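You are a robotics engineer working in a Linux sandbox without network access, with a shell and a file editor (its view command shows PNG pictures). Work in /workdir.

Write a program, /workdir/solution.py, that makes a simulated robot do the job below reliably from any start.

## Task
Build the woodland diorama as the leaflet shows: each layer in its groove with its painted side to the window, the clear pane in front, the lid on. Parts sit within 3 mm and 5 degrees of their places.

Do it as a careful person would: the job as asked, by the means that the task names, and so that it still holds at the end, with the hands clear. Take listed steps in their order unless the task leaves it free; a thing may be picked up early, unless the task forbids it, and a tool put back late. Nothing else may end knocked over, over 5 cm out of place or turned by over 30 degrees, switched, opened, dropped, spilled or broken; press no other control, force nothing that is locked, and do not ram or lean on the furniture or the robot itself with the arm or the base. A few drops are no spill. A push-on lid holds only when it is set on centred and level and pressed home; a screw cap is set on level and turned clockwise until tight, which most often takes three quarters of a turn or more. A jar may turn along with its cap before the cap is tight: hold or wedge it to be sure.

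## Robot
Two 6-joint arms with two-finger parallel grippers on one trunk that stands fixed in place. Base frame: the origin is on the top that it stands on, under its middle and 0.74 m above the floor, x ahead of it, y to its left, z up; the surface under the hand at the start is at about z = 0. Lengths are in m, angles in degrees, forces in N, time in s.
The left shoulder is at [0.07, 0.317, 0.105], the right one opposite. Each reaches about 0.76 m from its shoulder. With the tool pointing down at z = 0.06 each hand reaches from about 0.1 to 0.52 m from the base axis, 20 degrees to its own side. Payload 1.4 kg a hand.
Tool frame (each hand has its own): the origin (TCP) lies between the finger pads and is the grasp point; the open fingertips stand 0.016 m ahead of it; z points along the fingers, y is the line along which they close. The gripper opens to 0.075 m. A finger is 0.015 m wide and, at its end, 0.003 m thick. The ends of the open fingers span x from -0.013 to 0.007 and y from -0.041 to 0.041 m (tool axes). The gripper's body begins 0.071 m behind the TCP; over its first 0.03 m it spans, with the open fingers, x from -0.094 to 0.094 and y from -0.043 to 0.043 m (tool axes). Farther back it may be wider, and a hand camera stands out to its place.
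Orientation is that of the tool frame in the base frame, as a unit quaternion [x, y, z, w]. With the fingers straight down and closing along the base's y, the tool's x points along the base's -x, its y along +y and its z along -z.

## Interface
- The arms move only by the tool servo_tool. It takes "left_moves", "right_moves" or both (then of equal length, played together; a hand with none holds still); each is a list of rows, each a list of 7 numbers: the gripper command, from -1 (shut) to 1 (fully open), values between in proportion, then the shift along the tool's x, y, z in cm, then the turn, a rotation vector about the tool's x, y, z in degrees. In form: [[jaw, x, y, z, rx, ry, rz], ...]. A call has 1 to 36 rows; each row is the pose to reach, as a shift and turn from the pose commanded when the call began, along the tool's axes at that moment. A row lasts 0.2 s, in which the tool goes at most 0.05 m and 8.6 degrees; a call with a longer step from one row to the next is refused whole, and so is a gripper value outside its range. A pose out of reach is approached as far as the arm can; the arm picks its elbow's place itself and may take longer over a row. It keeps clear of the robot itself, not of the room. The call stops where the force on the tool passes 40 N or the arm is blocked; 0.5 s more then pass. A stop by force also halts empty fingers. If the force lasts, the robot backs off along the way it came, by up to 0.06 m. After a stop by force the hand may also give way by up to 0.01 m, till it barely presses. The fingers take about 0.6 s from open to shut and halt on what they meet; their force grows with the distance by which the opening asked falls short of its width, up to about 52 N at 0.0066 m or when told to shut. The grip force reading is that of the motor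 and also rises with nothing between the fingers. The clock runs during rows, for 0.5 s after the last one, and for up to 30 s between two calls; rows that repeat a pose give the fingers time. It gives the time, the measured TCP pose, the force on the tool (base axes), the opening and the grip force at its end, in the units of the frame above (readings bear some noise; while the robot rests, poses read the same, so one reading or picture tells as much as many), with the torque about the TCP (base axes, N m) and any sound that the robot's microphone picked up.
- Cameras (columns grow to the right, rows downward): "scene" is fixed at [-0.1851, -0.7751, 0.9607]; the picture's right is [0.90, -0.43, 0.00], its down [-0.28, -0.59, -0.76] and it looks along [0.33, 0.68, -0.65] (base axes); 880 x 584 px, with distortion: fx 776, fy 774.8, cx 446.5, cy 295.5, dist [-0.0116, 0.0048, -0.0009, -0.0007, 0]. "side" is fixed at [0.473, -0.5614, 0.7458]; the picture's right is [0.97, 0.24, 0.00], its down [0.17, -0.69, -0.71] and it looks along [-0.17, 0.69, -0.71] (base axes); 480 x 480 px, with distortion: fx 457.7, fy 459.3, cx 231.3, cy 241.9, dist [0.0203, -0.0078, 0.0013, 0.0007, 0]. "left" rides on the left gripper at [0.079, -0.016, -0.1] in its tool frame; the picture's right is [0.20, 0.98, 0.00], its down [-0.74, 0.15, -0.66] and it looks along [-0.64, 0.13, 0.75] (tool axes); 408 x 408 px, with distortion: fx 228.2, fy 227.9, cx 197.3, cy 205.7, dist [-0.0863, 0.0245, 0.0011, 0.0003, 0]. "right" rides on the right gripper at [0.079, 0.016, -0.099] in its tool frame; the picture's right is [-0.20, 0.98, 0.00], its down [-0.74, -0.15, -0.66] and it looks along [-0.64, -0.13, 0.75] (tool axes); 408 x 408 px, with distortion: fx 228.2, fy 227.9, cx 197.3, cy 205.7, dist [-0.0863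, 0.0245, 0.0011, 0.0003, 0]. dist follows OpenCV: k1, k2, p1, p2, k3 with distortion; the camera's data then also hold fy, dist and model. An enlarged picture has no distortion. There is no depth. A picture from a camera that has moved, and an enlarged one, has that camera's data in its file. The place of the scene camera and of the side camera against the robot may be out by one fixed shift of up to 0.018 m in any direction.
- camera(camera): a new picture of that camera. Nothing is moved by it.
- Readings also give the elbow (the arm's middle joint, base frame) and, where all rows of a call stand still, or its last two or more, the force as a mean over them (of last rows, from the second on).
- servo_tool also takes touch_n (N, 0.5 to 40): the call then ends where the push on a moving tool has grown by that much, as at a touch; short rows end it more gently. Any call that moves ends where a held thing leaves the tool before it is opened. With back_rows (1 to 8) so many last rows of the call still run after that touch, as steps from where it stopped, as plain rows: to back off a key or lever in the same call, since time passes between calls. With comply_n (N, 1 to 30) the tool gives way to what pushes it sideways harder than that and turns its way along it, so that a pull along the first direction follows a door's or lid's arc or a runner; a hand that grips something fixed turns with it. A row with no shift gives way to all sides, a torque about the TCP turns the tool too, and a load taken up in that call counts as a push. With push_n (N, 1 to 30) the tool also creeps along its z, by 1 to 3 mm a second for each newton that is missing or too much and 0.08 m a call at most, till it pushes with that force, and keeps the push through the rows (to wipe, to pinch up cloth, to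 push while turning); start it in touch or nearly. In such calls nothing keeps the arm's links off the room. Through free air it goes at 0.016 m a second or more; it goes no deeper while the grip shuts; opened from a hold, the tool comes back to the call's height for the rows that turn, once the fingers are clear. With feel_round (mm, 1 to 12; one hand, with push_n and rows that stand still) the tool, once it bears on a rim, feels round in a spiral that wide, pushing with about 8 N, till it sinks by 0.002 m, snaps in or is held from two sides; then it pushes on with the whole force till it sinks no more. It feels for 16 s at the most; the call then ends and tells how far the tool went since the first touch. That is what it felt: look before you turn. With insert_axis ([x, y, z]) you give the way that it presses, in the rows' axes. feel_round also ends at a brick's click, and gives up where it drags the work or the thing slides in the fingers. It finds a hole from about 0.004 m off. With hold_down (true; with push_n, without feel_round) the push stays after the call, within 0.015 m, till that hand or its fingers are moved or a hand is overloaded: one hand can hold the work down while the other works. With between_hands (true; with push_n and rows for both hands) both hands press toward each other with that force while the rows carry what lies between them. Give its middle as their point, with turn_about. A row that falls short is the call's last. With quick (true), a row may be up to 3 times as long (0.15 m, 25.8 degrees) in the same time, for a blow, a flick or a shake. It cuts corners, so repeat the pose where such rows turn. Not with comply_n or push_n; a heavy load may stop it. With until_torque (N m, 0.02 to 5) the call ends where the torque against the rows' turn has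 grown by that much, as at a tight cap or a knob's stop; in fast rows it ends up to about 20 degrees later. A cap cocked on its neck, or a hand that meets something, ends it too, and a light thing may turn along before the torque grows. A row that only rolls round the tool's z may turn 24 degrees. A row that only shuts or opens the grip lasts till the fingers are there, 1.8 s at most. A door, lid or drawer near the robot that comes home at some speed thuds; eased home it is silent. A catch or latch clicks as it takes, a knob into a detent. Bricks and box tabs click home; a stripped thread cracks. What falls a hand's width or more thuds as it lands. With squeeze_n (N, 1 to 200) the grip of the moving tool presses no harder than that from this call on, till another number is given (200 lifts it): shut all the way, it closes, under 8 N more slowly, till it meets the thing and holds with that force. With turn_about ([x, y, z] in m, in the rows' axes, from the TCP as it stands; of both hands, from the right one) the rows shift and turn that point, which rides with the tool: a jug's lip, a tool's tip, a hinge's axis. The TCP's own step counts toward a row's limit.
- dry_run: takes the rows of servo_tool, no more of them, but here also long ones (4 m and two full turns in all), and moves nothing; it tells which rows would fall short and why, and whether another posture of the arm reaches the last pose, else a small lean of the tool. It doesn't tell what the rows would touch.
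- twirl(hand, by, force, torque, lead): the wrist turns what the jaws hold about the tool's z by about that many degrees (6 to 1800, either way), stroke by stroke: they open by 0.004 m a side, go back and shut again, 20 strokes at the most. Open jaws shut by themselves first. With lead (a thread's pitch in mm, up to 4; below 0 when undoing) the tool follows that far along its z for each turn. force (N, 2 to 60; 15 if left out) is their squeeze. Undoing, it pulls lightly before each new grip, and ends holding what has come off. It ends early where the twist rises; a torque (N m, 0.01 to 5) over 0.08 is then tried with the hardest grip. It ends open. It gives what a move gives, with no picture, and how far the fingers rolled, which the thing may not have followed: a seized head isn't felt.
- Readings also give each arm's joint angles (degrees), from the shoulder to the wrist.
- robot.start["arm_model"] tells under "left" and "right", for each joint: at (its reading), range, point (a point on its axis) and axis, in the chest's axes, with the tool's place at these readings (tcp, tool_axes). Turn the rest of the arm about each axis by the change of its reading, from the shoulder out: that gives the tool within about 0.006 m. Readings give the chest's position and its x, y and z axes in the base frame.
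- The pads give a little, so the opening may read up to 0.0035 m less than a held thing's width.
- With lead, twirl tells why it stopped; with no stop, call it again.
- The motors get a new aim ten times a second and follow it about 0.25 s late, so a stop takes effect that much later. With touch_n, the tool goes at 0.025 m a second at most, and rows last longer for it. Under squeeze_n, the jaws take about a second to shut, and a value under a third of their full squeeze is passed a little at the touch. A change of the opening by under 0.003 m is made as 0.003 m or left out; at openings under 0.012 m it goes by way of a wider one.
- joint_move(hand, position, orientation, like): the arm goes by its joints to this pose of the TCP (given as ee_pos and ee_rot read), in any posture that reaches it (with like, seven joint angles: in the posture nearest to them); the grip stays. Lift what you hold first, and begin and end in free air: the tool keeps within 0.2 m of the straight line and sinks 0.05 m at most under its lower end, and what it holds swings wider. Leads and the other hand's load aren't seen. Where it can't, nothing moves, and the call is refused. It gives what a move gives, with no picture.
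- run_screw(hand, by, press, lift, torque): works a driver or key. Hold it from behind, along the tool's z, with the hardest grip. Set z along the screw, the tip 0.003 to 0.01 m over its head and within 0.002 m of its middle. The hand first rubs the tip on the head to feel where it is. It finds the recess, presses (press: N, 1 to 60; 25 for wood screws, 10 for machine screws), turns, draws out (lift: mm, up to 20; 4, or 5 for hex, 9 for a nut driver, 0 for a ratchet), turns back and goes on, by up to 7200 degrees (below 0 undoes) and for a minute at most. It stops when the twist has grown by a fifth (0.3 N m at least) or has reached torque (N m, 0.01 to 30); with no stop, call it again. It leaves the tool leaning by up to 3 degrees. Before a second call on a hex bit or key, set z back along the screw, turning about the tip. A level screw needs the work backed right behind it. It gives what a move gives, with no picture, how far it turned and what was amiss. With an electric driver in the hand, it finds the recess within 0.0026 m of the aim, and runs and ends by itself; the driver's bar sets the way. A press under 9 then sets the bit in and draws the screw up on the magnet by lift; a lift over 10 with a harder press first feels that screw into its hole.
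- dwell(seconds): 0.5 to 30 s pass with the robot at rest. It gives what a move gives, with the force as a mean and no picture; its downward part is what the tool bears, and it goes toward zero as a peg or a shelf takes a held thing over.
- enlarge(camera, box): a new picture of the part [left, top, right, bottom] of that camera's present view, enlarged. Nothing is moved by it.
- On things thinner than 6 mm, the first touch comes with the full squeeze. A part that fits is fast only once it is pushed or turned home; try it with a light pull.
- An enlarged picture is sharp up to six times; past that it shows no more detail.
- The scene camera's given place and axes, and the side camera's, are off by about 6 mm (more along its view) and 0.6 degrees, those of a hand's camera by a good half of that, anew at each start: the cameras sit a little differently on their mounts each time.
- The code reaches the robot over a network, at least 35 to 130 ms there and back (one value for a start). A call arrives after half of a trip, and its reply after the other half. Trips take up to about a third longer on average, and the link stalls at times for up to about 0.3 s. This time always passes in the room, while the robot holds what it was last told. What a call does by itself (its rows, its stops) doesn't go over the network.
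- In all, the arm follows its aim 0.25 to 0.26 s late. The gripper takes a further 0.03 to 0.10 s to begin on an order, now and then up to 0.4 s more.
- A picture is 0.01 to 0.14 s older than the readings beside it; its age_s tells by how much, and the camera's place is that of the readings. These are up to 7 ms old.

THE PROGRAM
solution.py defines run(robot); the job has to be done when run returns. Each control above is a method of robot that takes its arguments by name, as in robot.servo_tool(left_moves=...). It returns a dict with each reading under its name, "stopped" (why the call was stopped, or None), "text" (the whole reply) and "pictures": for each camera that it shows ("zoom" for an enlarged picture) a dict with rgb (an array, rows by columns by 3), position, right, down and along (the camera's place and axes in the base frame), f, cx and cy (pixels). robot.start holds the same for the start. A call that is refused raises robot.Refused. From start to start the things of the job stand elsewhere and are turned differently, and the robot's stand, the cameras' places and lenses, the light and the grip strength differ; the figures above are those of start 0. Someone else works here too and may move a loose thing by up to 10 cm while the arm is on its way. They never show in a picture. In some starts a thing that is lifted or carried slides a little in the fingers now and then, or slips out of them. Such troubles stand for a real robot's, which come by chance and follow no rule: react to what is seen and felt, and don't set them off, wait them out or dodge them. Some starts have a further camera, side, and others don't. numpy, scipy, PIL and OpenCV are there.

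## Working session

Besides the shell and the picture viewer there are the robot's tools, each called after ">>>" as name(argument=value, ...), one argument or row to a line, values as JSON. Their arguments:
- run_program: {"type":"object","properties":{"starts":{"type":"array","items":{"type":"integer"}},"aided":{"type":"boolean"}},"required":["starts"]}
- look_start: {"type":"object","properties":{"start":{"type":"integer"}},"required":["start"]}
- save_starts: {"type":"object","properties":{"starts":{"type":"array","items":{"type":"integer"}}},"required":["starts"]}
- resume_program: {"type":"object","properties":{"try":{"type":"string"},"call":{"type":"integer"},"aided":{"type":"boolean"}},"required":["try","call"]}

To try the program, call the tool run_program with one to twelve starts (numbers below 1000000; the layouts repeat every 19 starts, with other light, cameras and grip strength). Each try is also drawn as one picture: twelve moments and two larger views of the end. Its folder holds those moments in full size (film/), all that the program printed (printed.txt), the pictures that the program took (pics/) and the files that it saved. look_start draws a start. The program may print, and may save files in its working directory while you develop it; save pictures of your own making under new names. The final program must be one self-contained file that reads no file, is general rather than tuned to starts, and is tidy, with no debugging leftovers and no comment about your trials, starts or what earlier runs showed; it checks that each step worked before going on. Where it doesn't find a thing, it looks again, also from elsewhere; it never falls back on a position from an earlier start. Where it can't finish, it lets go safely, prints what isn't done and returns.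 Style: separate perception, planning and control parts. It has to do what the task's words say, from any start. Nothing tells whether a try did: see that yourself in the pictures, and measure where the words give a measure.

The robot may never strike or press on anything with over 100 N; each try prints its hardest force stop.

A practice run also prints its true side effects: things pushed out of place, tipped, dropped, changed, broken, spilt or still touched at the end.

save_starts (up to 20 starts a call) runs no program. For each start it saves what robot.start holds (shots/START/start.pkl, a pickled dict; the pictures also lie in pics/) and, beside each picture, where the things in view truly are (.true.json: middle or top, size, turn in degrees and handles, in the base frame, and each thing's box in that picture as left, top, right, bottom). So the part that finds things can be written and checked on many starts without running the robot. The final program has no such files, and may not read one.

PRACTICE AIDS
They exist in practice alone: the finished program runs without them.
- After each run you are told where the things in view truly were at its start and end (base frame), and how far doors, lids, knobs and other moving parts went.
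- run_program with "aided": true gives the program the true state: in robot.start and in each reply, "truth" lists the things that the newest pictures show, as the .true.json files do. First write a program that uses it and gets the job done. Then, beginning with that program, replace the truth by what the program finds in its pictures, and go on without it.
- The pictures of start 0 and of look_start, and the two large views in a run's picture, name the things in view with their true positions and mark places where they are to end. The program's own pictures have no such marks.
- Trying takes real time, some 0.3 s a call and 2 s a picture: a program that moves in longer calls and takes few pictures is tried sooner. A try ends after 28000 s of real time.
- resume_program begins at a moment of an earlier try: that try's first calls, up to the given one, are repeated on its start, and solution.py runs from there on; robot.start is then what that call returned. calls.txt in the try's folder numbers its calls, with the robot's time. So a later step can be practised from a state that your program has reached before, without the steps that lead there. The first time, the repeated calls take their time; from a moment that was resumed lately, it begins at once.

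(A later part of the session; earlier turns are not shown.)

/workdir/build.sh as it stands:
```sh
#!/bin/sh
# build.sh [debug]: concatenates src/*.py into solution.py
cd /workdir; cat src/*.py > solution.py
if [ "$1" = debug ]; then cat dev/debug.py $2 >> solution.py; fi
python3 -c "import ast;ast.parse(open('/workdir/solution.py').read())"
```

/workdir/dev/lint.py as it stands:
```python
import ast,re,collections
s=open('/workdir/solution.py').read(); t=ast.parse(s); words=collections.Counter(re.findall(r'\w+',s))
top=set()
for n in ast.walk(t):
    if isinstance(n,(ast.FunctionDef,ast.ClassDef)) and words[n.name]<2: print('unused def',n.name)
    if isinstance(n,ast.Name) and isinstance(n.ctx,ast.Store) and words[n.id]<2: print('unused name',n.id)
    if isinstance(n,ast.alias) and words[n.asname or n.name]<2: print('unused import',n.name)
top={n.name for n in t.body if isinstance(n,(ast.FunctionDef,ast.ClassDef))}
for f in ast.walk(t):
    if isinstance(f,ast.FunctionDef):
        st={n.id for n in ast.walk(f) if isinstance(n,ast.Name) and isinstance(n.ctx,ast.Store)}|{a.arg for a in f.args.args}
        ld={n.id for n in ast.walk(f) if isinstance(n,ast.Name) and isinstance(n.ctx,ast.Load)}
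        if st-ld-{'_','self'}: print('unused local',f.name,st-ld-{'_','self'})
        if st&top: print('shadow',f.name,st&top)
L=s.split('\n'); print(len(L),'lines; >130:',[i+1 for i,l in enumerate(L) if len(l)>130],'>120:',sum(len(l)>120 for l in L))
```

```bash
cd /workdir && ls old | tail -5 && sed -n 670,790p runs/050_start291/debug.txt | cut -c1-260
```

```text
src_050
src_ctx3
src_ctx4
src_ctx5
src_v1
      call245 right rows2 lag [ 0.2  0.1  0.3 -1.2 -0.3 -0.3] strain 2.7 F [-1.6, 0.0, 3.1] w 0.023 
  grip right pinch [ 0.3 -0.5 44.3] z [-0.32, 0.55, -0.77] w 0.023 58.5
      call246 right rows10 lag [ 0.1 -0.2 -0.3 -0.4  0.1 -0.1] strain 4.8 F [0.3, 0.1, -3.3] w 0.023 
      call247 right rows6 lag [ 0.1 -0.2 -0.3 -0.3  0.1 -0.2] strain 4.2 F [-0.2, -0.3, -3.3] w 0.023 
seat ['lid'] t=459.5 real=736 call=247
      call248 right rows18 lag [-0.1 -0.1 -0.  -0.3 -0.7  0.2] strain 3.5 F [-1.7, -2.6, -3.2] w 0.023 
    fit#432 left case 0.67 n530 c0.74/1869 [-3.4 -1.6 -3.9 -0.1  0.7 -0.1]
    fit#433 left lid 0.80 n289 c0.96/175 [ 3.3 -3.2 -0.8  0.2 -0.4  0.1]
    fit#434 right case 0.00 n0 c-1.00/0 [0. 0. 0. 0. 0. 0.]
    fit#435 right lid 0.77 n144 c0.90/90 [-0.8  0.9  0.6  0.1  0.1  0. ]
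    fit#436 scene case 0.69 n84 c0.77/395 [ 0.5 -0.4  0.  -0.1  0.  -0.2]
    fit#437 scene lid 0.82 n101 c0.98/33 [-1.   0.  -0.3 -0.2  0.   0.1]
    fit#438 scene case 0.66 n92 c0.77/403 [ 0.3 -0.7  0.1 -0.1  0.  -0.2]
    fit#439 scene lid 0.83 n101 c0.96/52 [-0.7 -1.5 -3.3 -0.3 -0.4  0.5]
    fit#440 right case 0.00 n0 c-1.00/0 [0. 0. 0. 0. 0. 0.]
    fit#441 right lid 0.78 n144 c0.91/89 [ 2.  -1.   2.5  0.3  0.  -0.3]
    fit#442 left case 0.68 n489 c0.73/1840 [-3.6 -0.9 -3.8 -0.1  0.7  0.1]
    fit#443 left lid 0.80 n287 c0.95/168 [ 1.  -0.6  0.6  0.2  0.1 -0.1]
  off seat [ 3.5 -5.9 43.3 -0.8 -1.6  1.1] in hand [ 1.7 -1.8  0.2  0.2 -0.3  0.1]
      call252 right rows10 lag [ 0.  -0.3 -0.2 -1.1 -0.4  0.1] strain 7.7 F [1.5, 2.2, 0.3] w 0.023 
    fit#444 left case 0.59 n155 c0.70/1155 [-0.1 -0.1  0.1  0.   0.   0. ]
    fit#445 left lid 0.76 n282 c0.91/175 [ 0.1  0.8 -1.   0.5  0.2 -0.1]
    fit#446 right case 0.00 n0 c-1.00/0 [0. 0. 0. 0. 0. 0.]
    fit#447 right lid 0.79 n144 c0.92/90 [0.  0.  0.6 0.  0.1 0.1]
    fit#448 right case 0.00 n0 c-1.00/0 [0. 0. 0. 0. 0. 0.]
    fit#449 right lid 0.79 n144 c0.92/98 [-0.3  0.7  0.   0.6  0.4  0. ]
    fit#450 left case 0.59 n152 c0.68/1127 [-0.1  0.   0.1  0.   0.   0. ]
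    fit#451 left lid 0.76 n282 c0.89/184 [ 0.6  0.1 -1.  -0.1 -0.2 -0.1]
  off seat [ 3.3 -2.4 25.9 -0.2 -0.6  0.2] in hand [ 1.3 -1.1  0.1  0.8  0.1  0.1]
      call255 right rows3 lag [ 0.1 -0.2  0.  -0.8 -0.4  0.3] strain 4.6 F [1.4, 2.0, -0.6] w 0.023 
      call256 right rows3 lag [ 0.1 -0.1 -0.4 -0.7 -0.5  0.3] strain 6.1 F [1.5, 3.5, -0.5] w 0.023 
  settled 0.8 in 2
      call257 right rows7 lag [ 0.  -0.7  0.5 -1.8 -0.3  0. ] strain 8.4 F [2.0, 3.7, -0.7] w 0.023 
    fit#452 left case 0.50 n76 c0.84/717 [0.1 0.3 0.3 0.  0.  0. ]
    fit#453 left lid 0.77 n218 c0.90/165 [ 0.5  0.4 -0.5 -0.1  0.   0.3]
    fit#454 right case 0.00 n0 c-1.00/0 [0. 0. 0. 0. 0. 0.]
    fit#455 right lid 0.78 n144 c0.87/94 [-0.1 -0.4  0.2  0.1  0.1 -0.2]
    fit#456 right case 0.00 n0 c-1.00/0 [0. 0. 0. 0. 0. 0.]
    fit#457 right lid 0.76 n144 c0.87/105 [-0.1  0.   0.   0.   0.1  0.1]
    fit#458 left case 0.49 n78 c0.85/705 [ 0.1  0.3  0.3 -0.1  0.   0. ]
    fit#459 left lid 0.77 n217 c0.90/160 [ 0.5  0.4 -0.5 -0.1 -0.1  0.1]
      call260 right rows7 lag [ 0.1 -0.   0.1 -0.7 -0.4  0.2] strain 2.7 F [-0.8, -2.8, -2.7] w 0.023 
Setback: the case is not where it was expected.
take_stock ['lid'] t=477.0 real=768 call=260
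locate ['case'] t=477.0 real=768 call=260
    fit#460 left case 0.71 n729 c0.74/1934 [0.1 0.5 0.1 0.  0.  0.2]
    fit#461 right lid 0.81 n144 c0.87/95 [ 0.  -0.4  0.1 -0.1  0.1 -0.1]
    fit#462 left lid 0.84 n165 c0.99/184 [1.1 0.2 0.5 0.3 0.  0. ]
    fit#463 left lid 0.84 n165 c0.98/176 [ 1.4 -0.1  0.7  0.2  0.  -0.2]
    fit#464 right lid 0.81 n144 c0.91/99 [-0.4 -0.3 -0.6 -0.3  0.   0.1]
seat ['lid'] t=477.0 real=771 call=263
      call264 right rows3 lag [ 0.   0.1 -0.2 -0.5  0.1 -0.4] strain 2.3 F [-2.1, -3.1, -4.2] w 0.023 
    fit#465 left case 0.71 n687 c0.74/1923 [0. 0. 0. 0. 0. 0.]
    fit#466 left lid 0.84 n165 c0.98/167 [ 0.5  0.7 -0.1  0.2 -0.1 -0.1]
    fit#467 right case 0.00 n0 c-1.00/0 [0. 0. 0. 0. 0. 0.]
    fit#468 right lid 0.81 n144 c0.88/102 [-0.2 -0.4  0.  -0.1  0.   0.2]
    fit#469 scene case 0.68 n93 c0.77/451 [ 0.  -0.3  0.  -0.1  0.  -0.2]
    fit#470 scene lid 0.81 n101 c0.96/41 [-0.7  0.1 -0.2 -0.1  0.  -0.1]
    fit#471 scene case 0.68 n93 c0.75/435 [ 0.  -0.4  0.  -0.1  0.  -0.3]
    fit#472 scene lid 0.80 n101 c0.97/36 [-0.8  0.7 -0.7 -0.3 -0.1 -0.1]
    fit#473 right case 0.00 n0 c-1.00/0 [0. 0. 0. 0. 0. 0.]
    fit#474 right lid 0.80 n144 c0.91/92 [ 0.3 -0.5  0.3  0.2  0.1  0.1]
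    fit#475 left case 0.70 n684 c0.74/1889 [-0.1  0.2  0.   0.   0.   0.1]
    fit#476 left lid 0.83 n165 c0.99/172 [ 0.3  0.3 -0.1  0.2  0.   0. ]
  off seat [ 2.  -1.2 47.8 -0.4 -0.6  0.2] in hand [ 1.3 -0.9  0.   0.9  0.2  0.2]
      call268 right rows9 lag [ 0.1 -0.2 -0.4 -1.  -0.2  0. ] strain 7.1 F [2.4, 3.6, -0.4] w 0.023 
    fit#477 left case 0.59 n184 c0.69/1178 [ 0.1 -0.2  0.1  0.   0.   0. ]
    fit#478 left lid 0.77 n281 c0.89/172 [ 0.3 -0.3 -0.7  0.4  0.  -0.2]
    fit#479 right case 0.00 n0 c-1.00/0 [0. 0. 0. 0. 0. 0.]
    fit#480 right lid 0.79 n144 c0.91/92 [-0.5  0.3  0.7  0.   0.2  0.2]
    fit#481 right case 0.00 n0 c-1.00/0 [0. 0. 0. 0. 0. 0.]
    fit#482 right lid 0.79 n144 c0.89/108 [-0.3  0.2  0.2  0.5  0.2  0.1]
    fit#483 left case 0.58 n166 c0.71/1224 [ 0.1 -0.3  0.2  0.   0.   0. ]
    fit#484 left lid 0.77 n281 c0.89/165 [ 0.6 -0.5 -0.9 -0.1 -0.2 -0.1]
  off seat [ 4.  -1.6 26.8 -0.2 -0.8  0. ] in hand [ 1.  -0.8  0.2  1.4  0.4  0.2]
      call271 right rows3 lag [ 0.2  0.  -0.2 -0.8 -0.3  0.1] strain 4.7 F [1.0, 1.6, -0.8] w 0.023 
      call272 right rows3 lag [ 0.1  0.2 -0.7 -0.9 -0.3  0. ] strain 6.8 F [0.5, 3.0, -1.1] w 0.023 
      call273 right rows3 lag [ 0.2  0.3 -0.8 -0.8 -0.4  0.1] strain 6.7 F [-1.3, -2.1, -4.1] w 0.023 
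  settled 1.1 in 3
      call274 right rows8 lag [ 0.1 -0.6  0.2 -1.6 -0.2  0.1] strain 8.6 F [2.1, 3.2, -0.6] w 0.023 
    fit#485 left case 0.52 n67 c0.84/704 [0.  0.1 0.  0.1 0.  0. ]
    fit#486 left lid 0.77 n221 c0.85/149 [-0.3  0.3 -1.  -0.2  0.1  0.1]
    fit#487 right case 0.00 n0 c-1.00/0 [0. 0. 0. 0. 0. 0.]
    fit#488 right lid 0.79 n144 c0.89/100 [ 0.2 -0.2  0.7  0.1  0.   0. ]
    fit#489 right case 0.00 n0 c-1.00/0 [0. 0. 0. 0. 0. 0.]
    fit#490 right lid 0.79 n144 c0.88/80 [-0.1  0.1  0.   0.   0.1  0.1]
    fit#491 left case 0.51 n69 c0.88/681 [0.  0.  0.  0.1 0.  0. ]
    fit#492 left lid 0.77 n220 c0.90/162 [-0.1  0.2 -1.  -0.2  0.   0. ]
      call277 right rows7 lag [ 0.1 -0.6  1.2 -1.2 -0.7 -0.3] strain 1.9 F [-0.8, -3.0, -3.3] w 0.023 
Setback: the case is not where it was expected.
take_stock ['lid'] t=493.5 real=802 call=277
locate ['case'] t=493.5 real=802 call=277
    fit#493 left case 0.71 n729 c0.74/1888 [-0.4 -0.2 -0.2  0.   0.1  0. ]
    fit#494 right lid 0.82 n144 c0.87/84 [0.1 0.  0.  0.  0.  0. ]
    fit#495 left lid 0.81 n165 c0.98/172 [ 0.9  0.7  0.4  0.1  0.1 -0.2]
    fit#496 left lid 0.81 n165 c0.99/174 [ 1.2  0.8  0.3  0.   0.2 -0.4]
    fit#497 right lid 0.81 n144 c0.87/96 [ 0.1 -0.5 -0.5 -0.1 -0.2  0.3]
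seat ['lid'] t=493.5 real=805 call=280
      call281 right rows3 lag [ 0.2 -0.3  0.3 -0.8 -0.7  0.4] strain 3.4 F [1.7, 1.8, -0.1] w 0.023 
    fit#498 left case 0.70 n729 c0.71/1883 [ 0.   0.  -0.1  0.   0.   0. ]
    fit#499 left lid 0.84 n165 c0.99/164 [ 0.8  0.3 -0.8  0.1 -0.1 -0.1]
    fit#500 right case 0.00 n0 c-1.00/0 [0. 0. 0. 0. 0. 0.]
    fit#501 right lid 0.80 n144 c0.94/91 [-0.4 -0.1  0.7  0.   0.   0.2]
    fit#502 scene case 0.66 n100 c0.72/470 [ 0.3  0.2  0.  -0.1  0.  -0.1]
    fit#503 scene lid 0.81 n103 c0.97/37 [-0.5  0.1 -0.3 -0.1  0.   0. ]
    fit#504 scene case 0.66 n102 c0.72/479 [ 0.3  0.2  0.  -0.1  0.  -0.1]
    fit#505 scene lid 0.81 n102 c0.97/45 [-0.4  0.5 -1.2 -0.4 -0.2  0.1]
    fit#506 right case 0.00 n0 c-1.00/0 [0. 0. 0. 0. 0. 0.]
    fit#507 right lid 0.79 n144 c0.92/100 [ 0.1 -0.5  0.9  0.3  0.1  0. ]
    fit#508 left case 0.69 n730 c0.72/1910 [-0.1 -0.1 -0.2  0.   0.   0.1]
    fit#509 left lid 0.84 n165 c0.98/163 [ 0.2  0.2 -0.5  0.2  0.   0. ]
  off seat [ 1.5 -0.3 51.5  1.6 -0.3  0. ] in hand [ 1.  -0.4 -0.3  1.3  0.6  0.2]
      call285 right rows9 lag [ 0.  -0.3  0.2 -1.7  0.1  0.2] strain 7.5 F [-1.4, 0.1, -2.4] w 0.023 
    fit#510 left case 0.60 n171 c0.71/1228 [-0.2 -0.1  0.1  0.   0.   0.1]
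    fit#511 left lid 0.77 n284 c0.91/164 [ 0.2 -1.5 -0.2 -0.1 -0.2  0.2]
    fit#512 right case 0.00 n0 c-1.00/0 [0. 0. 0. 0. 0. 0.]
    fit#513 right lid 0.79 n144 c0.89/89 [-0.6  1.   0.6  0.1  0.1  0. ]
    fit#514 scene case 0.71 n43 c0.88/331 [ 0.   0.   0.   0.   0.  -0.1]
    fit#515 scene lid 0.81 n93 c0.96/44 [-1.3 -0.6  0.  -0.1  0.   0.1]
    fit#516 scene case 0.70 n45 c0.89/295 [ 0.   0.   0.   0.   0.  -0.1]
    fit#517 scene lid 0.81 n94 c0.93/34 [-0.7 -2.1  0.3 -0.4 -0.3  0.3]
```

```bash
cd /workdir && grep -n "not where it was expected" -B45 -A15 src/*.py | cut -c1-170 | head -150
```

```text
src/j_scout.py-67-        world, eyes = self.world, self.eyes
src/j_scout.py-68-        for attempt, slant in enumerate((0.8, 1.1, 0.6)):
src/j_scout.py-69-            if attempt:
src/j_scout.py-70-                self.arms.park(hand)
src/j_scout.py-71-                world.forget_bend(hand)
src/j_scout.py-72-                self.overview()
src/j_scout.py-73-            glimpses, agreed = [], True
src/j_scout.py-74-            for name in "case", max(SLOTS, key=lambda stand: SIDE[hand] * world.pose(stand)[1, 3]):
src/j_scout.py-75-                self.point_camera(hand, name, slant)
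src/j_scout.py-76-                view = eyes.whole(hand)
src/j_scout.py-77-                agreed &= name not in eyes.take_in(view, name)
src/j_scout.py-78-                glimpses.append(eyes.glimpse(view))
src/j_scout.py-79-            if agreed:
src/j_scout.py-80-                break
src/j_scout.py-81-        return glimpses
src/j_scout.py-82-
src/j_scout.py-83-    def point_camera(self, hand, name, slant=0.8):
src/j_scout.py-84-        """Look at a thing from its front and from above. A hand that holds something only gets out of the way."""
src/j_scout.py-85-        world = self.world
src/j_scout.py-86-        if world.riders(hand):
src/j_scout.py-87-            return self.arms.park(hand)
src/j_scout.py-88-        wanted = unit(UP - slant * world.pose(name)[:3, 1])
src/j_scout.py-89-        points = np.concatenate([world.outline(part) for part in [name] + world.riders(name)])
src/j_scout.py-90-        with suppress(NoWay):
src/j_scout.py-91-            self.arms.travel(hand, viewpoint(world, hand, points, lambda ways: 3 * ways @ wanted))
src/j_scout.py-92-
src/j_scout.py-93-    def point_cameras(self, name):
src/j_scout.py-94-        """Look at a thing with both hands. The one that is more in the way goes first."""
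src/j_scout.py-95-        world = self.world
src/j_scout.py-96-        for hand in sorted(HANDS, key=lambda hand: (not world.riders(hand), gap(world.pose(hand), world.pose(name))[0])):
src/j_scout.py-97-            self.point_camera(hand, name)
src/j_scout.py-98-
src/j_scout.py-99-    def post_watcher(self, hand, name, tool, postures=()):
src/j_scout.py-100-        """Put the other hand out of the way, where its camera will see the part go into the case."""
src/j_scout.py-101-        world = self.world
src/j_scout.py-102-        entry = world.pose("case") @ SEATS[name] @ shift(z=handling_of(name).seating[-3][0])
src/j_scout.py-103-        points = np.r_[apply(entry, MODELS[name].bounds), world.outline("case")[1::2]]
src/j_scout.py-104-        track, front = seating_track(world, hand, name, tool), -entry[:3, 1]
src/j_scout.py-105-        postures = [*postures, *(() if track is None else solve_joints(hand, track[[-1, 0, -3]]))]
src/j_scout.py-106-        self.arms.travel(OTHER[hand], viewpoint(world, OTHER[hand], points,
src/j_scout.py-107-                                                lambda ways: 3 * (ways @ front).clip(None, 0.65), postures))
src/j_scout.py-108-
src/j_scout.py-109-    def confirm(self, names, first_camera, wanted=1):
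src/j_scout.py-110-        for name, seen in zip(names, self.eyes.look(names, self.cameras(first_camera), wanted)):
src/j_scout.py-111-            if not seen:
src/j_scout.py:112:                raise Trouble(f"the {name} is not where it was expected")
src/j_scout.py-113-
src/j_scout.py-114-    def watch(self, name, first_camera, beside=(), wanted=2, touched=True):
src/j_scout.py-115-        """Measure a held part, which may have slid in the fingers, and the things beside it."""
src/j_scout.py-116-        self.world.doubt_grip(name, touched)
src/j_scout.py-117-        self.confirm([*beside, name], first_camera, wanted)
src/j_scout.py-118-
src/j_scout.py-119-    def views_of(self, name):
src/j_scout.py-120-        """Pictures from the cameras as they stand, then from elsewhere."""
src/j_scout.py-121-        eyes, hands = self.eyes, hands_by_nearness(self.world.middle(name))
src/j_scout.py-122-        yield from map(eyes.whole, [*eyes.fixed, *hands])
src/j_scout.py-123-        for slant, hand in product((0.8, 0.1), hands):
src/j_scout.py-124-            self.point_camera(hand, name, slant)
src/j_scout.py-125-            yield from map(eyes.whole, [hand, *eyes.fixed])
src/j_scout.py-126-
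src/j_scout.py-127-    def in_place(self, name):
src/j_scout.py-128-        """Whether the case or a stand is about where it was; None if no camera can tell."""
src/j_scout.py-129-        self.world.doubt(name, NUDGED)
src/j_scout.py-130-        cameras = self.cameras(hands_by_nearness(self.world.middle(name))[0])
src/j_scout.py-131-        return self.eyes.look([name], cameras, fewest_marks=5 * FEWEST_MARKS)[0]
src/j_scout.py-132-
src/j_scout.py-133-    def locate(self, name):
src/j_scout.py-134-        """Make sure where the case or a stand is, and search for it if it was moved."""
src/j_scout.py-135-        if not self.in_place(name):
src/j_scout.py-136-            self.find_standing(name)
src/j_scout.py-137-        self.world.missing.discard(name)
src/j_scout.py-138-
src/j_scout.py-139-    def look_again(self, name):
src/j_scout.py-140-        """Whether a part shows in its slot or at its seat, from better viewpoints."""
src/j_scout.py-141-        world, parent = self.world, self.world.things[name].parent
src/j_scout.py-142-        near = hands_by_nearness(world.middle(name))[0]
src/j_scout.py-143-        if parent == "case":
src/j_scout.py-144-            world.put(name, parent, SEATS[name], LET_GO)
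src/j_scout.py-145-            self.point_cameras("case")
src/j_scout.py-146-        else:
src/j_scout.py-147-            self.locate(parent)
src/j_scout.py-148-            self.locate("case")
src/j_scout.py-149-            self.point_camera(near, name, 0.5)
src/j_scout.py-150-        return self.eyes.look([parent, name], self.cameras(near), 2)[1]
src/j_scout.py-151-
src/j_scout.py-152-    def find_standing(self, name):
src/j_scout.py-153-        self.world.missing.add(name)
src/j_scout.py-154-        if not any(self.eyes.search(view, name) for view in self.views_of(name)):
src/j_scout.py-155-            raise Trouble(f"the {name} is not to be found")
src/j_scout.py-156-
src/j_scout.py-157-    def inspect_case(self):
src/j_scout.py-158-        """Whenever the case has been found anew, make sure of its front and of its grooves."""
src/j_scout.py-159-        world = self.world
src/j_scout.py-160-        if "case" not in world.inspected:
src/j_scout.py-161-            self.point_cameras("case")
src/j_scout.py-162-            deviations = ON_TABLE / 8 if upright(world.pose("case")) else ROUGHLY
src/j_scout.py-163-            if not self.eyes.tell_lookalikes_apart("case", CASE_LOOKALIKES, deviations):
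src/j_scout.py:164:                raise Trouble("the case is not where it was expected")
src/j_scout.py-165-            world.inspected.add("case")
src/j_scout.py-166-
src/j_scout.py-167-    def inspect_slide(self, name):
src/j_scout.py-168-        """Find out how far a layer has been pushed along its length."""
src/j_scout.py-169-        self.eyes.tell_lookalikes_apart(name, SLIDES, IN_SLOT if self.world.things[name].parent else ROUGHLY)
src/j_scout.py-170-
src/j_scout.py-171-    def inspect_way_up(self, name):
src/j_scout.py-172-        """Make sure which way up a painted layer is held, if it has ever fallen."""
src/j_scout.py-173-        if name in self.fallen and name not in EITHER_WAY_ROUND:
src/j_scout.py-174-            self.eyes.tell_lookalikes_apart(name, WAYS_UP, PINCHED)
src/j_scout.py-175-
src/j_scout.py-176-    def find_in_fingers(self, name, hand):
src/j_scout.py-177-        """Show a held part to the other hand's camera, and find out how it hangs."""
src/j_scout.py-178-        world, eyes, arms, other = self.world, self.eyes, self.arms, OTHER[hand]
src/j_scout.py-179-        arms.park(other)
```

```bash
cd /workdir && cat src/g_eyes.py | sed -n 1,215p
```

```text
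# ======================================================================
# Perception: taking pictures and learning from them
# ======================================================================

GOOD_FIT, WRONG_PAINT, FEWEST_MARKS = 0.52, 0.1, 25
STANDING = ("case", "rack", "board", "leaflet")
END_PATCHES = corners(np.linspace(-0.045, 0.045, 10), both((END_INSIDE + END_OUTSIDE) / 2), np.linspace(0.04, 0.085, 6))

# agreed: no glimpse shows the rack some slots away from where it was believed to be.
SlotReading = namedtuple("SlotReading", "names turned change agreed")


def measure(world, view, name, fewest_marks=FEWEST_MARKS):
    """Learn from a view. Gives the fit's score if the thing shows where expected, 0 if not, and NaN if it is hidden."""
    fit = world.fit(view, name)
    if fit.count < fewest_marks:
        return np.nan
    if fit.score <= GOOD_FIT or name in SEATS and world.sight(view, name).colour_score(fit) < WRONG_PAINT:
        return 0.0
    world.learn(world.in_camera(view.camera, name), fit)
    return fit.score


class Eyes:
    def __init__(self, robot, world):
        self.robot, self.world = robot, world
        self.fixed = [camera for camera in world.cameras if camera not in HANDS]
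        for camera in self.fixed:
            world.cameras[camera] = View(camera, robot.start["pictures"][camera], self.colour_cast(camera))

    def colour_cast(self, camera):
        """The tint that a fixed camera gives to the robot's white arms."""
        view = self.world.cameras[camera]
        links = np.concatenate([self.world.robot_balls(hand) for hand in HANDS])
        pixels = view.pixels(apply(inverse(view.pose), links[links[:, 3] > 0.04, :3]))
        colours = sample(cv2.blur(view.smooth, (5, 5)), pixels[view.holds(pixels)])
        white = colours[(colours.max(1) < 250) & (colours.min(1) > np.maximum(110, 0.8 * colours.max(1)))]
        return np.median(white / white.mean(1, keepdims=True), 0) if len(white) > 2 else 1.0

    def whole(self, camera):
        return View(camera, self.robot.camera(camera=camera)["pictures"][camera], self.world.cameras[camera].cast)

    def close_up(self, camera, names):
        return self.enlarged(camera, np.concatenate([apply(self.world.pose(name), MODELS[name].points) for name in names]))

    def enlarged(self, camera, points):
        view = self.world.cameras[camera]
        pixels = view.pixels(apply(inverse(self.world.camera_pose(camera)), points))
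        pixels = pixels[view.holds(pixels)] if view.holds(pixels).any() else np.array([(0, 0), view.size])
        low, high = pixels.min(0) - 14, pixels.max(0) + 14
        half = view.size / 2 * np.clip(((high - low) / view.size).max(), 1 / 5, 1)
        middle = np.clip((low + high) / 2, half, view.size - half)
        reply = self.robot.enlarge(camera=camera, box=np.r_[middle - half, middle + half].round().astype(int).tolist())
        return View(camera, reply["pictures"]["zoom"], view.cast)

    def marks_in_view(self, camera, name):
        sight = self.world.sight(self.world.cameras[camera], name)
        return 2 * len(sight.borders(self.world.in_camera(camera, name)(), every=2)[0])

    def look(self, names, cameras, wanted=1, fewest_marks=FEWEST_MARKS):
        """Look with one camera after another until each thing was seen often enough.

        Gives for each thing whether it is where expected, or None if no camera could tell.
        """
        views, scores, trial = [], np.zeros((0, len(names))), self.world.fork()
        for camera in cameras:
            lacking = [name for name, column in zip(names, scores.T) if (column > 0).sum() < wanted]
            if any(self.marks_in_view(camera, name) >= fewest_marks for name in lacking):
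                views.append(self.close_up(camera, names))
                scores = np.r_[scores, [[measure(self.world, views[-1], name, fewest_marks) for name in names]]]
        if len(views) > 1:
            # A fit that settles on a wrong edge misleads the later ones, so the other order is tried too.
            others = np.array([[measure(trial, view, name, fewest_marks) for name in names] for view in views[::-1]])
            if np.nansum(others[::-1] - scores) > 0:
                self.world.adopt(trial)
                scores = others
        return [None if np.isnan(column).all() else bool((column > 0).any()) for column in scores.T]

    def search(self, view, name):
        """Search a whole picture for a thing that stands on the table. A known thing is not given up for a glimpse of less."""
        trial, to_match = self.world.fork(), 0.0
        if name in trial.things:
            to_match = 0.8 * marks_met(trial.fit(view, name, quick=True))
        else:
            trial.introduce(name)
        best, best_merit = None, 0.0
        yaws = np.arange(-110, -69, YAW_STEP) if name == "leaflet" else np.arange(0, 360, YAW_STEP)
        for place in likely_places(trial.sight(view, name), trial.camera_pose(view.camera), yaws):
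            trial.put(name, None, place, ON_TABLE)
            fit = trial.fit(view, name, quick=True)
            if fit.count > 5 * FEWEST_MARKS and fit.score > GOOD_FIT + 0.12 * (name == "leaflet") and marks_met(fit) > to_match:
                merit = trial.sight(view, name).merit(fit) + 0.1 * (place[0, 1] > 0)
                if merit > 1.18 and merit + breadth(fit) > best_merit:
                    best, best_merit = (place, fit), merit + breadth(fit)
        if best:
            trial.put(name, None, best[0], ON_EASEL if name == "leaflet" else ON_TABLE)
            sight = trial.sight(view, name)
            fit = max(best[1], trial.fit(view, name), key=lambda found: sight.merit(found) + breadth(found))
            trial.learn(trial.in_camera(view.camera, name), fit)
            trial.missing.discard(name)
            self.world.adopt(trial)
        return best is not None

    def tell_lookalikes_apart(self, name, changes, deviations):
        """Of some poses of a thing that look alike, believe the one that suits the cameras best. Gives whether it fits.

        A camera counts by how much it sees of the thing.
        """
        world, parent, trials = self.world, self.world.things[name].parent, []
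        points = apply(world.pose(name) @ np.array(changes), MODELS[name].points).reshape(-1, 3)
        marks = {camera: count for camera in world.cameras if (count := self.marks_in_view(camera, name)) > 2 * FEWEST_MARKS}
        views = [self.enlarged(camera, points) for camera in marks]
        for change in changes:
            trial, merit, score = world.fork(), 0.006 * np.allclose(change, np.eye(4)), 0.0
            trial.put(name, parent, world.relative(name, parent) @ change, deviations)
            for view in views:
                fit, sight, share = trial.fit(view, name), trial.sight(view, name), marks[view.camera] / sum(marks.values())
                merit, score = merit + share * sight.merit(fit), score + share * fit.score
                if name == "case":
                    merit += 0.3 * window_evidence(sight, fit.pose)
                if fit.score > GOOD_FIT:
                    trial.learn(trial.in_camera(view.camera, name), fit)
            trials.append((merit, score, trial))
        _, score, best = max(trials, key=lambda entry: entry[0])
        world.adopt(best)
        return score > GOOD_FIT

    def take_in(self, view, first=None):
        """Measure the standing things that are known, and search the view for the others. Gives those that seemed moved."""
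        known = sorted(set(STANDING) & set(self.world.things), key=lambda name: (name != first, STANDING.index(name)))
        moved = [name for name in known if measure(self.world, view, name, 2 * FEWEST_MARKS) == 0 and name != "leaflet"]
        for name in STANDING:
            if name in moved or name not in known:
                self.search(view, name)
        return moved

    def glimpse(self, view):
        """A glimpse is a view with the world as it was believed to be then."""
        return view, self.world.fork()

    def glimpses_of_stands(self):
        """Glimpses by the fixed cameras of the rack and the board, where they show as expected."""
        for camera, name in product(self.fixed, SLOTS):
            if self.marks_in_view(camera, name) > 4 * FEWEST_MARKS:
                view = self.close_up(camera, [name] + self.world.riders(name))
                if measure(self.world, view, name) > 0:
                    yield self.glimpse(view)


def window_evidence(sight, in_camera):
    """How much a view speaks for the case being this way round: its back is dark wood, and its window is not."""
    eye, local = inverse(in_camera)[:3, 3], apply(in_camera, END_PATCHES)
    rays = END_PATCHES - eye
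    seen = sight.in_the_open(local) & (np.abs(sight.materials(eye, rays)[0] - 1) * np.linalg.norm(rays, axis=1) < 0.012)
    wooden = likeness(tone(sample(sight.view.smooth, sight.view.pixels(local))), DARK_WOOD)
    return np.mean(seen * np.abs(unit(rays)[:, 1]) * np.sign(END_PATCHES[:, 1]) * (wooden - 0.8))


def paint_evidence(view, world):
    """How much a view speaks for each layer, either way round, being the one in each slot."""
    evidence = np.zeros((len(UNKNOWN_LAYERS), len(LAYERS), 2))
    for row, slot in enumerate(UNKNOWN_LAYERS):
        sight, in_camera = world.sight(view, slot), world.in_camera(view.camera, slot)()
        for (column, name), way in product(enumerate(LAYERS), (0, 1)):
            sight.members = [(MODELS[name], turn("z", 180 * way))]
            match = sight.colour_match(in_camera)
            evidence[row, column, way] = (match - 0.3).sum() / (len(match) + 30)
    return evidence


def read_slots(glimpses):
    """Tell by their paint which layer stands in which slot and which way round, and by how much the rack is misplaced."""
    readings = []
    for change in RACK_LOOKALIKES:
        trials = [(view, world.fork().move("rack", change)) for view, world in glimpses]
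        paints = np.array([paint_evidence(view, world) for view, world in trials])
        evidence = paints.sum(0) + (0.1, 0)
        slots, layers = linear_sum_assignment(evidence.max(2), maximize=True)
        turned = evidence[slots, layers].argmax(1)
        fits = [world.fit(view, "rack", quick=True) for view, world in trials]
        merits = paints[:, slots, layers, turned] @ (1 - turned / 2) + [5 * marks_met(fit) / (fit.count + 100) for fit in fits]
        readings.append((merits, np.take(list(LAYERS), layers).tolist(), turned, change))
    merits = np.array([reading[0] for reading in readings])
    best, unchanged = merits.sum(1).argmax(), len(merits) // 2
    return SlotReading(*readings[best][1:], best == unchanged and (merits - merits[unchanged]).max() < 0.7)


def find_part(name, glimpses, prior):
    """The pose of a part that suits some glimpses best, and its score."""
    model = FALLEN_MODELS[name]
    probes = probes_of(model, glimpses[0][0])
    return likeliest_pose(model, [Clues(world.sight(view, "rack"), world.camera_pose(view.camera), world.bodies(name), probes)
                                  for view, world in glimpses], prior)
```

```bash
cd /workdir && cat src/k_hands.py
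```

```text
# ======================================================================
# Control: handling the parts
# ======================================================================

LIGHT_SQUEEZE = 15


class Hands:
    def __init__(self, world, scout, arms):
        self.world, self.scout, self.arms = world, scout, arms
        self.tried, self.aside = {name: [] for name in SEATS}, dict.fromkeys(SEATS, 0.0)

    def close_on(self, hand, name):
        """Shut the fingers on a part, and make sure that it is between them."""
        world = self.world
        before = world.relative(name, hand)
        self.arms.open_to(hand, 0.0)
        if self.arms.empty(hand) or not -0.0015 < handling_of(name).width - self.arms.width(hand) < 0.0037:
            raise Trouble(f"the fingers missed the {name}")
        if name == "lid":
            knob = apply(before, (0, 0, KNOB_MIDDLE))
            world.put(name, hand, shift(y=-knob[1]) @ before, spread(2, 3))
        else:
            normal = before[:3, 1]
            flat = twist_to_pose(np.r_[0, 0, 0, np.cross(normal, (0, np.sign(normal[1]), 0))]) @ before
            world.put(name, hand, shift(y=-flat[1, 3]) @ flat, PINCHED)

    def back_off(self, hand, name):
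        """Let go and withdraw. A finger that reaches through a layer's window has little room."""
        arms, wide = self.arms, handling_of(name).wide
        arms.open_to(hand, arms.width(hand) + 0.016 if FACE_PINCH < arms.width(hand) < 0.033 else wide)
        arms.glide(hand, [self.world.pose(hand) @ shift(z=-BACK_OFF)], CAREFUL)

    def lift(self, hand, name, way, stands):
        """Raise a part from the first of some poses of the tool. If one of some stands comes along, put it back."""
        arms = self.arms
        arms.glide(hand, way[1:], GENTLE)
        if arms.empty(hand):
            raise Trouble(f"the {name} did not come along")
        if any(self.scout.in_place(stand) is False for stand in stands):
            arms.glide(hand, way[-2::-1], GENTLE)
            self.back_off(hand, name)
            raise Trouble(f"the {name} does not come free")

    def pick(self, name):
        """Take a part that stands upright. If that fails, the part is left there and the hand withdraws."""
        world, scout, arms, handling = self.world, self.scout, self.arms, handling_of(name)
        hand, tool = choose_grip(world, name, self.tried[name])
        self.tried[name].append((hand, tool))
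        stand, free = world.things[name], len(handling.lifting) - 1
        group = [stand.parent, name] if stand.parent else [name]
        track = lifting_track(world, hand, name, tool)
        scout.post_watcher(hand, name, tool, solve_joints(hand, track[[0, -1]]))
        arms.open_to(hand, handling.wide)
        arms.travel(hand, solve_joints(hand, track[free]))
        world.doubt(group[0], NUDGED)
        scout.confirm(group, hand)
        track = lifting_track(world, hand, name, tool)
        try:
            arms.glide(hand, track[free::-1], CAREFUL)
            scout.confirm(group, hand)
            track = lifting_track(world, hand, name, tool)
            arms.settle(hand, track[0])
            self.close_on(hand, name)
            self.lift(hand, name, track[:4], group[:-1])
        except Trouble:
            arms.open_to(hand, handling.wide)
            if world.holder(name):
                world.put(name, *stand, IN_SLOT)
            arms.glide(hand, track[3:free + 1], CAREFUL)
            raise
        arms.glide(hand, track[4:], CAREFUL)

    def reach_for(self, rescue):
        """Take the fingers to just before a fallen thing, under the cameras. Gives the tool's way."""
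        world, scout, arms, name, hand = self.world, self.scout, self.arms, rescue.name, rescue.hand
        postures = solve_joints(hand, world.pose(name) @ rescue.way[[0, -1]])
        arms.travel(OTHER[hand], viewpoint(world, OTHER[hand], world.outline(name), lambda ways: ways[:, 2], postures))
        arms.open_to(hand, rescue.opening)
        arms.travel(hand, postures[0])
        world.doubt(name, NUDGED)
        scout.confirm([name], hand, 2)
        arms.glide(hand, world.pose(name) @ rescue.way[:2], CAREFUL)
        scout.confirm([name], hand, 2)
        way = world.pose(name) @ rescue.way
        arms.settle(hand, way[1])
        return way

    def shove(self, rescue):
        """Slide a layer sideways with the shut fingertips, and stand back to look."""
        self.arms.glide(rescue.hand, self.reach_for(rescue)[[2, 3, 1, 0]], GENTLE)
        self.scout.point_camera(rescue.hand, rescue.name)
        self.scout.inspect_slide(rescue.name)

    def pick_up(self, rescue, squeeze):
        """Take a fallen thing in whatever way the fingers can get at it."""
        world, arms, name, hand, way = self.world, self.arms, rescue.name, rescue.hand, self.reach_for(rescue)
        try:
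            arms.glide(hand, shift(z=-rescue.press) @ way[2:], GENTLE)
            if not rescue.press:
                arms.settle(hand, way[-1])
            arms.open_to(hand, 0.0, squeeze)
            if arms.empty(hand) or arms.width(hand) > rescue.widest:
                raise Trouble(f"the fingers did not close on the {name} alone")
        except Trouble:
            arms.open_to(hand, rescue.opening)
            arms.glide(hand, way[2::-1], CAREFUL)
            raise
        world.put(name, hand, inverse(rescue.held), 3 * ROUGHLY)
        self.lift(hand, name, [way[-1], pose(rescue.lift) @ way[-1]], stands_touching(world, name))
        if arms.width(hand) < FACE_PINCH:
            arms.open_to(hand, 0.0)

    def hand_over(self, name):
        """Pass a part to the other hand, in the air between the arms."""
        world, scout, arms, giver = self.world, self.scout, self.arms, self.world.holder(name)
        taker = OTHER[giver]
        place, tool = plan_handover(world, giver, name)
        arms.open_to(taker, handling_of(name).wide)
        arms.park(taker)
        arms.travel(giver, solve_joints(giver, place @ world.relative(giver, name)))
        arms.travel(taker, solve_joints(taker, place @ tool @ shift(z=-BACK_OFF)))
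        scout.watch(name, giver, wanted=3)
        try:
            arms.glide(taker, world.pose(name) @ tool @ shift(z=[-BACK_OFF, 0]), CAREFUL)
            scout.watch(name, giver)
            arms.settle(taker, world.pose(name) @ tool)
            self.close_on(taker, name)
        finally:
            self.back_off(OTHER[world.holder(name)], name)
        arms.park(giver)

    def way_in(self, hand, name):
        track = seating_track(self.world, hand, name, shift(self.aside[name]) @ self.world.relative(hand, name))
        if track is None:
            raise NoWay(f"this grip does not take the {name} to its place")
        return track

    def check_entry(self, name, before):
        """Make sure that a part has passed the rim; from there the walls guide it.

        If a layer has swung because one corner was held up, the next try aims away from that corner.
        """
        off, swing = self.world.off_seat(name), pose_to_twist(inverse(before) @ self.world.relative(name, "case"))[4]
        if (np.abs(off[:, 1:]) > (0.003, handling_of(name).seating[-4][0] - 0.003)).any():
            self.aside[name] += 0.0013 * np.tanh(30 * swing) * (name in LAYERS)
            raise Trouble(f"the {name} caught on the rim")
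        self.aside[name] = off[:, 0].mean() - off[:, 0].mean().clip(-0.002, 0.002)

    def seat(self, name):
        """Lower a held part into its place under the cameras, and let go."""
        world, scout, arms, handling = self.world, self.scout, self.arms, handling_of(name)
        hand = world.holder(name)
        scout.post_watcher(hand, name, world.relative(hand, name))
        arms.travel(hand, solve_joints(hand, self.way_in(hand, name)[-1]))
        scout.post_watcher(hand, name, world.relative(hand, name))
        world.doubt("case", NUDGED)
        scout.watch(name, OTHER[hand], ["case"], touched=False)
        scout.inspect_way_up(name)
        track = self.way_in(hand, name)
        drag = arms.glide(hand, track[:-4:-1], GENTLE)
        try:
            scout.watch(name, OTHER[hand], ["case"], touched=False)
            track = self.way_in(hand, name)
            arms.settle(hand, track[-3], apply(world.relative(name, hand), MODELS[name].feet))
            before = world.relative(name, "case")
            arms.glide(hand, track[-4:-6:-1], GENTLE, drag)
            scout.watch(name, OTHER[hand], ["case"])
            self.check_entry(name, before)
            track = self.way_in(hand, name)
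        except Trouble:
            arms.glide(hand, track[-3:], CAREFUL)
            raise
        arms.glide(hand, track[-6::-1], GENTLE)
        arms.open_to(hand, handling.narrow)
        world.put(name, "case", SEATS[name], LET_GO)
        arms.glide(hand, track[1:3], CAREFUL)

    def set_down(self, name):
        """Stand the case, or lay a part, on a free bit of the table."""
        world, arms, hand = self.world, self.arms, self.world.holder(name)
        above, tool = standing_way(world) if name == "case" else laying_way(world, name)
        arms.park(OTHER[hand])
        arms.travel(hand, solve_joints(hand, above), CAREFUL)
        arms.glide(hand, [shift(z=-HOVER) @ tool], GENTLE)
        world.put(name, None, world.pose(name), ROUGHLY)
        self.back_off(hand, name)
```

```bash
cd /workdir && cat src/l_job.py | sed -n 1,200p; for f in $(grep -l "Setback: the case is not where" runs/04[0-9]*/debug.txt runs/05*/debug.txt); do echo == $f; grep -B12 "Setback: the case is not where" $f | grep -E " case [0-9]|Setback" | grep -v " n0 " | cut -c1-90 | tail -8; done
```

```text
# ======================================================================
# Control: the job, step by step
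# ======================================================================

ATTEMPTS, MOST_REGRIPS = 12, 4


def persist(name, step, recover):
    """Try a step on a thing until it works, recovering from each setback."""
    for attempt in range(ATTEMPTS):
        try:
            if attempt:
                recover(name)
            return step(name)
        except Trouble as trouble:
            print(f"Setback: {trouble}.")
    raise Hopeless(f"the {name} could not be put in place")


class Job:
    def __init__(self, robot):
        self.world = World(robot.start)
        self.eyes, self.arms = Eyes(robot, self.world), Arms(robot, self.world)
        self.scout = Scout(self.world, self.eyes, self.arms)
        self.hands = Hands(self.world, self.scout, self.arms)
        self.done = []

    def check_seated(self, name):
        watcher = max(HANDS, key=lambda hand: self.eyes.marks_in_view(hand, name))
        self.scout.confirm(["case", name], watcher, 2)
        if not self.world.home(name):
            raise Trouble(f"the {name} is not home")
        self.world.put(name, "case", SEATS[name], SEATED)

    def take_stock(self, name):
        """After some trouble, find out anew where things are."""
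        world, scout, hand = self.world, self.scout, self.world.holder(name)
        if hand and self.arms.empty(hand):
            if name in SEATS and np.abs(world.off_seat(name)[:, :2]).max() < 0.008:
                world.put(name, "case", SEATS[name], LET_GO)
            else:
                world.put(name, None, shift(z=-0.03) @ world.pose(name), ROUGHLY)
        parent = world.things[name].parent
        if parent in HANDS:
            if name != "case":
                scout.locate("case")
            world.doubt_grip(name)
            if not self.eyes.look([name], scout.cameras(hand), 2)[0]:
                scout.find_in_fingers(name, hand)
            return
        if parent and scout.look_again(name):
            if parent == "case" and not world.home(name):
                world.put(name, None, world.pose(name), ROUGHLY)
            return
        scout.find_fallen(name)
        if name in SEATS and np.less(gap(world.relative(name, "case"), SEATS[name]), (0.005, 4)).all():
            world.put(name, "case", SEATS[name], LET_GO)
        elif name in LAYERS and (stand := slotted_stand(world, name)):
            world.put(name, stand, world.relative(name, stand), IN_SLOT)

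    def retrieve(self, name):
        """Pick a fallen part up, or make room for that."""
        for support in layers_touching(self.world, name):
            self.scout.inspect_slide(support)
        rescue = plan_rescue(self.world, name)
        if not rescue.opening:
            return self.hands.shove(rescue)
        self.hands.pick_up(rescue, LIGHT_SQUEEZE if name in LAYERS else FULL_SQUEEZE)
        self.scout.find_in_fingers(name, rescue.hand)

    def next_step(self, name):
        """What brings a part nearer to its seat."""
        world, hands, hand = self.world, self.hands, self.world.holder(name)
        if not hand:
            standing = world.things[name].parent or name == "lid" and world.pose(name)[2, 2] > 0.8
            return hands.pick if standing else self.retrieve
        by_skirt = name == "lid" and world.relative(hand, name)[2, 3] < LID_SKIRT
        if not by_skirt and seating_track(world, hand, name, world.relative(hand, name)) is not None:
            return hands.seat
        return hands.hand_over if by_skirt or name in LAYERS else hands.set_down

    def install(self, name):
        """Take a part from wherever it is now to its seat."""
        for _ in range(2 * MOST_REGRIPS + 2):
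            self.scout.inspect_case()
            if self.world.things[name].parent == "case":
                return self.check_seated(name)
            self.next_step(name)(name)
        raise Trouble(f"no grip has taken the {name} to its place")

    def stand_up(self, name):
        """Get the case upright, with its window toward the robot."""
        for _ in range(MOST_REGRIPS):
            if not self.world.holder(name):
                self.scout.inspect_case()
                if faces_robot(self.world.pose(name)):
                    return
                self.hands.pick_up(plan_case_lift(self.world), FULL_SQUEEZE)
            self.scout.watch(name, OTHER[self.world.holder(name)], wanted=3)
            self.hands.set_down(name)
            self.scout.find_fallen(name)
        raise Trouble("no grip has stood the case up")

    def build(self):
        self.scout.survey()
        persist("case", self.stand_up, self.take_stock)
        for name in SEATS:
            persist(name, self.install, self.take_stock)
            self.done.append(name)

    def finish(self):
        """Lay down whatever is still held, and take the hands clear."""
        for name in filter(self.world.holder, list(self.world.things)):
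            with suppress(Trouble):
                self.hands.set_down(name)
        for hand in HANDS:
            with suppress(Trouble):
                self.arms.park(hand)


def run(robot):
    job = Job(robot)
    try:
        job.build()
    except (Trouble, Hopeless) as reason:
        print(f"Gave up: {reason}. Not in place: " + ", ".join(name for name in SEATS if name not in job.done) + ".")
    job.finish()
== runs/041_start250/debug.txt
    fit#327 left case 0.79 n22 c0.88/250 [ 0.1 -0.1  0.   0.   0.   0. ]
    fit#331 scene case 0.78 n23 c0.82/5 [0.1 0.1 0.  0.  0.  0. ]
Setback: the case is not where it was expected.
    fit#379 left case 0.20 n269 c0.28/671 [0.2 6.  0.6 0.1 0.1 0.4]
    fit#381 right case 0.09 n192 c0.06/767 [ 1.2 -1.6 -0.1  0.   0.   0.3]
    fit#383 scene case 0.15 n495 c0.64/1448 [ 4.7 -0.2  0.   0.   0.  -0.2]
    fit#385 side case 0.13 n137 c0.08/179 [13.5 -1.4 -0.1  0.   0.   0.3]
Setback: the case is not where it was expected.
== runs/046_start266/debug.txt
    fit#133 left case 0.21 n502 c0.59/242 [-15.7  13.3  -0.6   0.7   1.   -0.6]
    fit#134 side case 0.26 n131 c0.58/31 [-3.8  1.3  0.   0.   0.  -0.3]
  RESCUE case 7.5 left tip[13 83 71] pitch17
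    fit#135 left case 0.21 n471 c0.57/228 [-20.    1.   -1.1  -0.4   0.4  -0.3]
    fit#136 right case 0.24 n489 c0.52/276 [-7.  -2.9 -2.5 -0.5  0.1 -0.5]
    fit#137 scene case 0.35 n44 c0.42/51 [-3.8 -2.9  0.1  0.   0.  -0.7]
    fit#138 side case 0.32 n86 c0.46/57 [13.7 -0.9  0.   0.   0.   1.9]
Setback: the case is not where it was expected.
== runs/049_start287/debug.txt
    fit#125 right case 0.14 n554 c0.39/261 [ 2.1  2.7 -0.1  0.2 -0.2  0.7]
    fit#126 left case 0.26 n414 c0.53/249 [ 4.5 -2.9 -1.1 -0.1 -0.2 -0.3]
    fit#127 side case 0.25 n506 c0.67/283 [-0.7 -2.9  0.1  0.   0.  -0.3]
    fit#128 scene case 0.22 n456 c0.60/269 [ 3.1  0.4  0.   0.   0.  -0.3]
    fit#129 right case 0.16 n525 c0.38/247 [-2.2 -3.9  0.2 -0.3  0.2 -0.3]
    fit#130 left case 0.26 n390 c0.56/227 [11.2 -9.   1.  -0.4 -0.2  0.2]
    fit#131 side case 0.24 n481 c0.65/279 [-2.  -2.6  0.1  0.   0.  -0.1]
Setback: the case is not where it was expected.
== runs/050_start291/debug.txt
    fit#452 left case 0.50 n76 c0.84/717 [0.1 0.3 0.3 0.  0.  0. ]
    fit#458 left case 0.49 n78 c0.85/705 [ 0.1  0.3  0.3 -0.1  0.   0. ]
Setback: the case is not where it was expected.
    fit#485 left case 0.52 n67 c0.84/704 [0.  0.1 0.  0.1 0.  0. ]
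    fit#491 left case 0.51 n69 c0.88/681 [0.  0.  0.  0.1 0.  0. ]
Setback: the case is not where it was expected.
```

```bash
cd /workdir && ./build.sh && python dev/lint.py; wc -l solution.py; cp solution.py old/solution_051_final.py; grep -n -i -E "debug|open\(|pickle|truth|start[0-9]|trial runs|TODO" solution.py | head; sed -n 1,40p solution.py
```

```text
unused def run
2863 lines; >130: [] >120: 38
2862 solution.py
557:    def in_the_open(self, local):
570:        index = index[self.in_the_open(apply(in_camera, self.points[index]))]
587:        aims = aims[self.in_the_open(apply(in_camera, aims))]
1397:    seen = sight.in_the_open(local) & (np.abs(sight.materials(eye, rays)[0] - 1) * np.linalg.norm(rays, axis=1) < 0.012)
"""Builds the woodland diorama: seven painted layers and a clear pane go into the grooves
of a case, back to front, and the lid goes on top.

Perception fits models of the kit to pictures, and one Kalman filter holds both where the
things are and how the arms and cameras differ from their readings. Planning picks a hand,
a grip and collision-free paths. Control carries them out and checks each step.
"""

import copy
from collections import namedtuple
from contextlib import contextmanager, suppress
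from functools import lru_cache
from itertools import product

import cv2
import numpy as np
from scipy.optimize import linear_sum_assignment
from scipy.spatial import ConvexHull, cKDTree
from scipy.spatial.transform import Rotation


class Trouble(Exception):
    """A step did not work."""


class NoWay(Trouble):
    """A step could not be planned."""


class Hopeless(Exception):
    """Trying again would not help."""


# ======================================================================
# Geometry. Poses are 4x4 matrices, or stacks of them; lengths are in m,
# angles in degrees.
# ======================================================================

UP = np.array([0.0, 0.0, 1.0])
RANDOM = np.random.default_rng(0)
```

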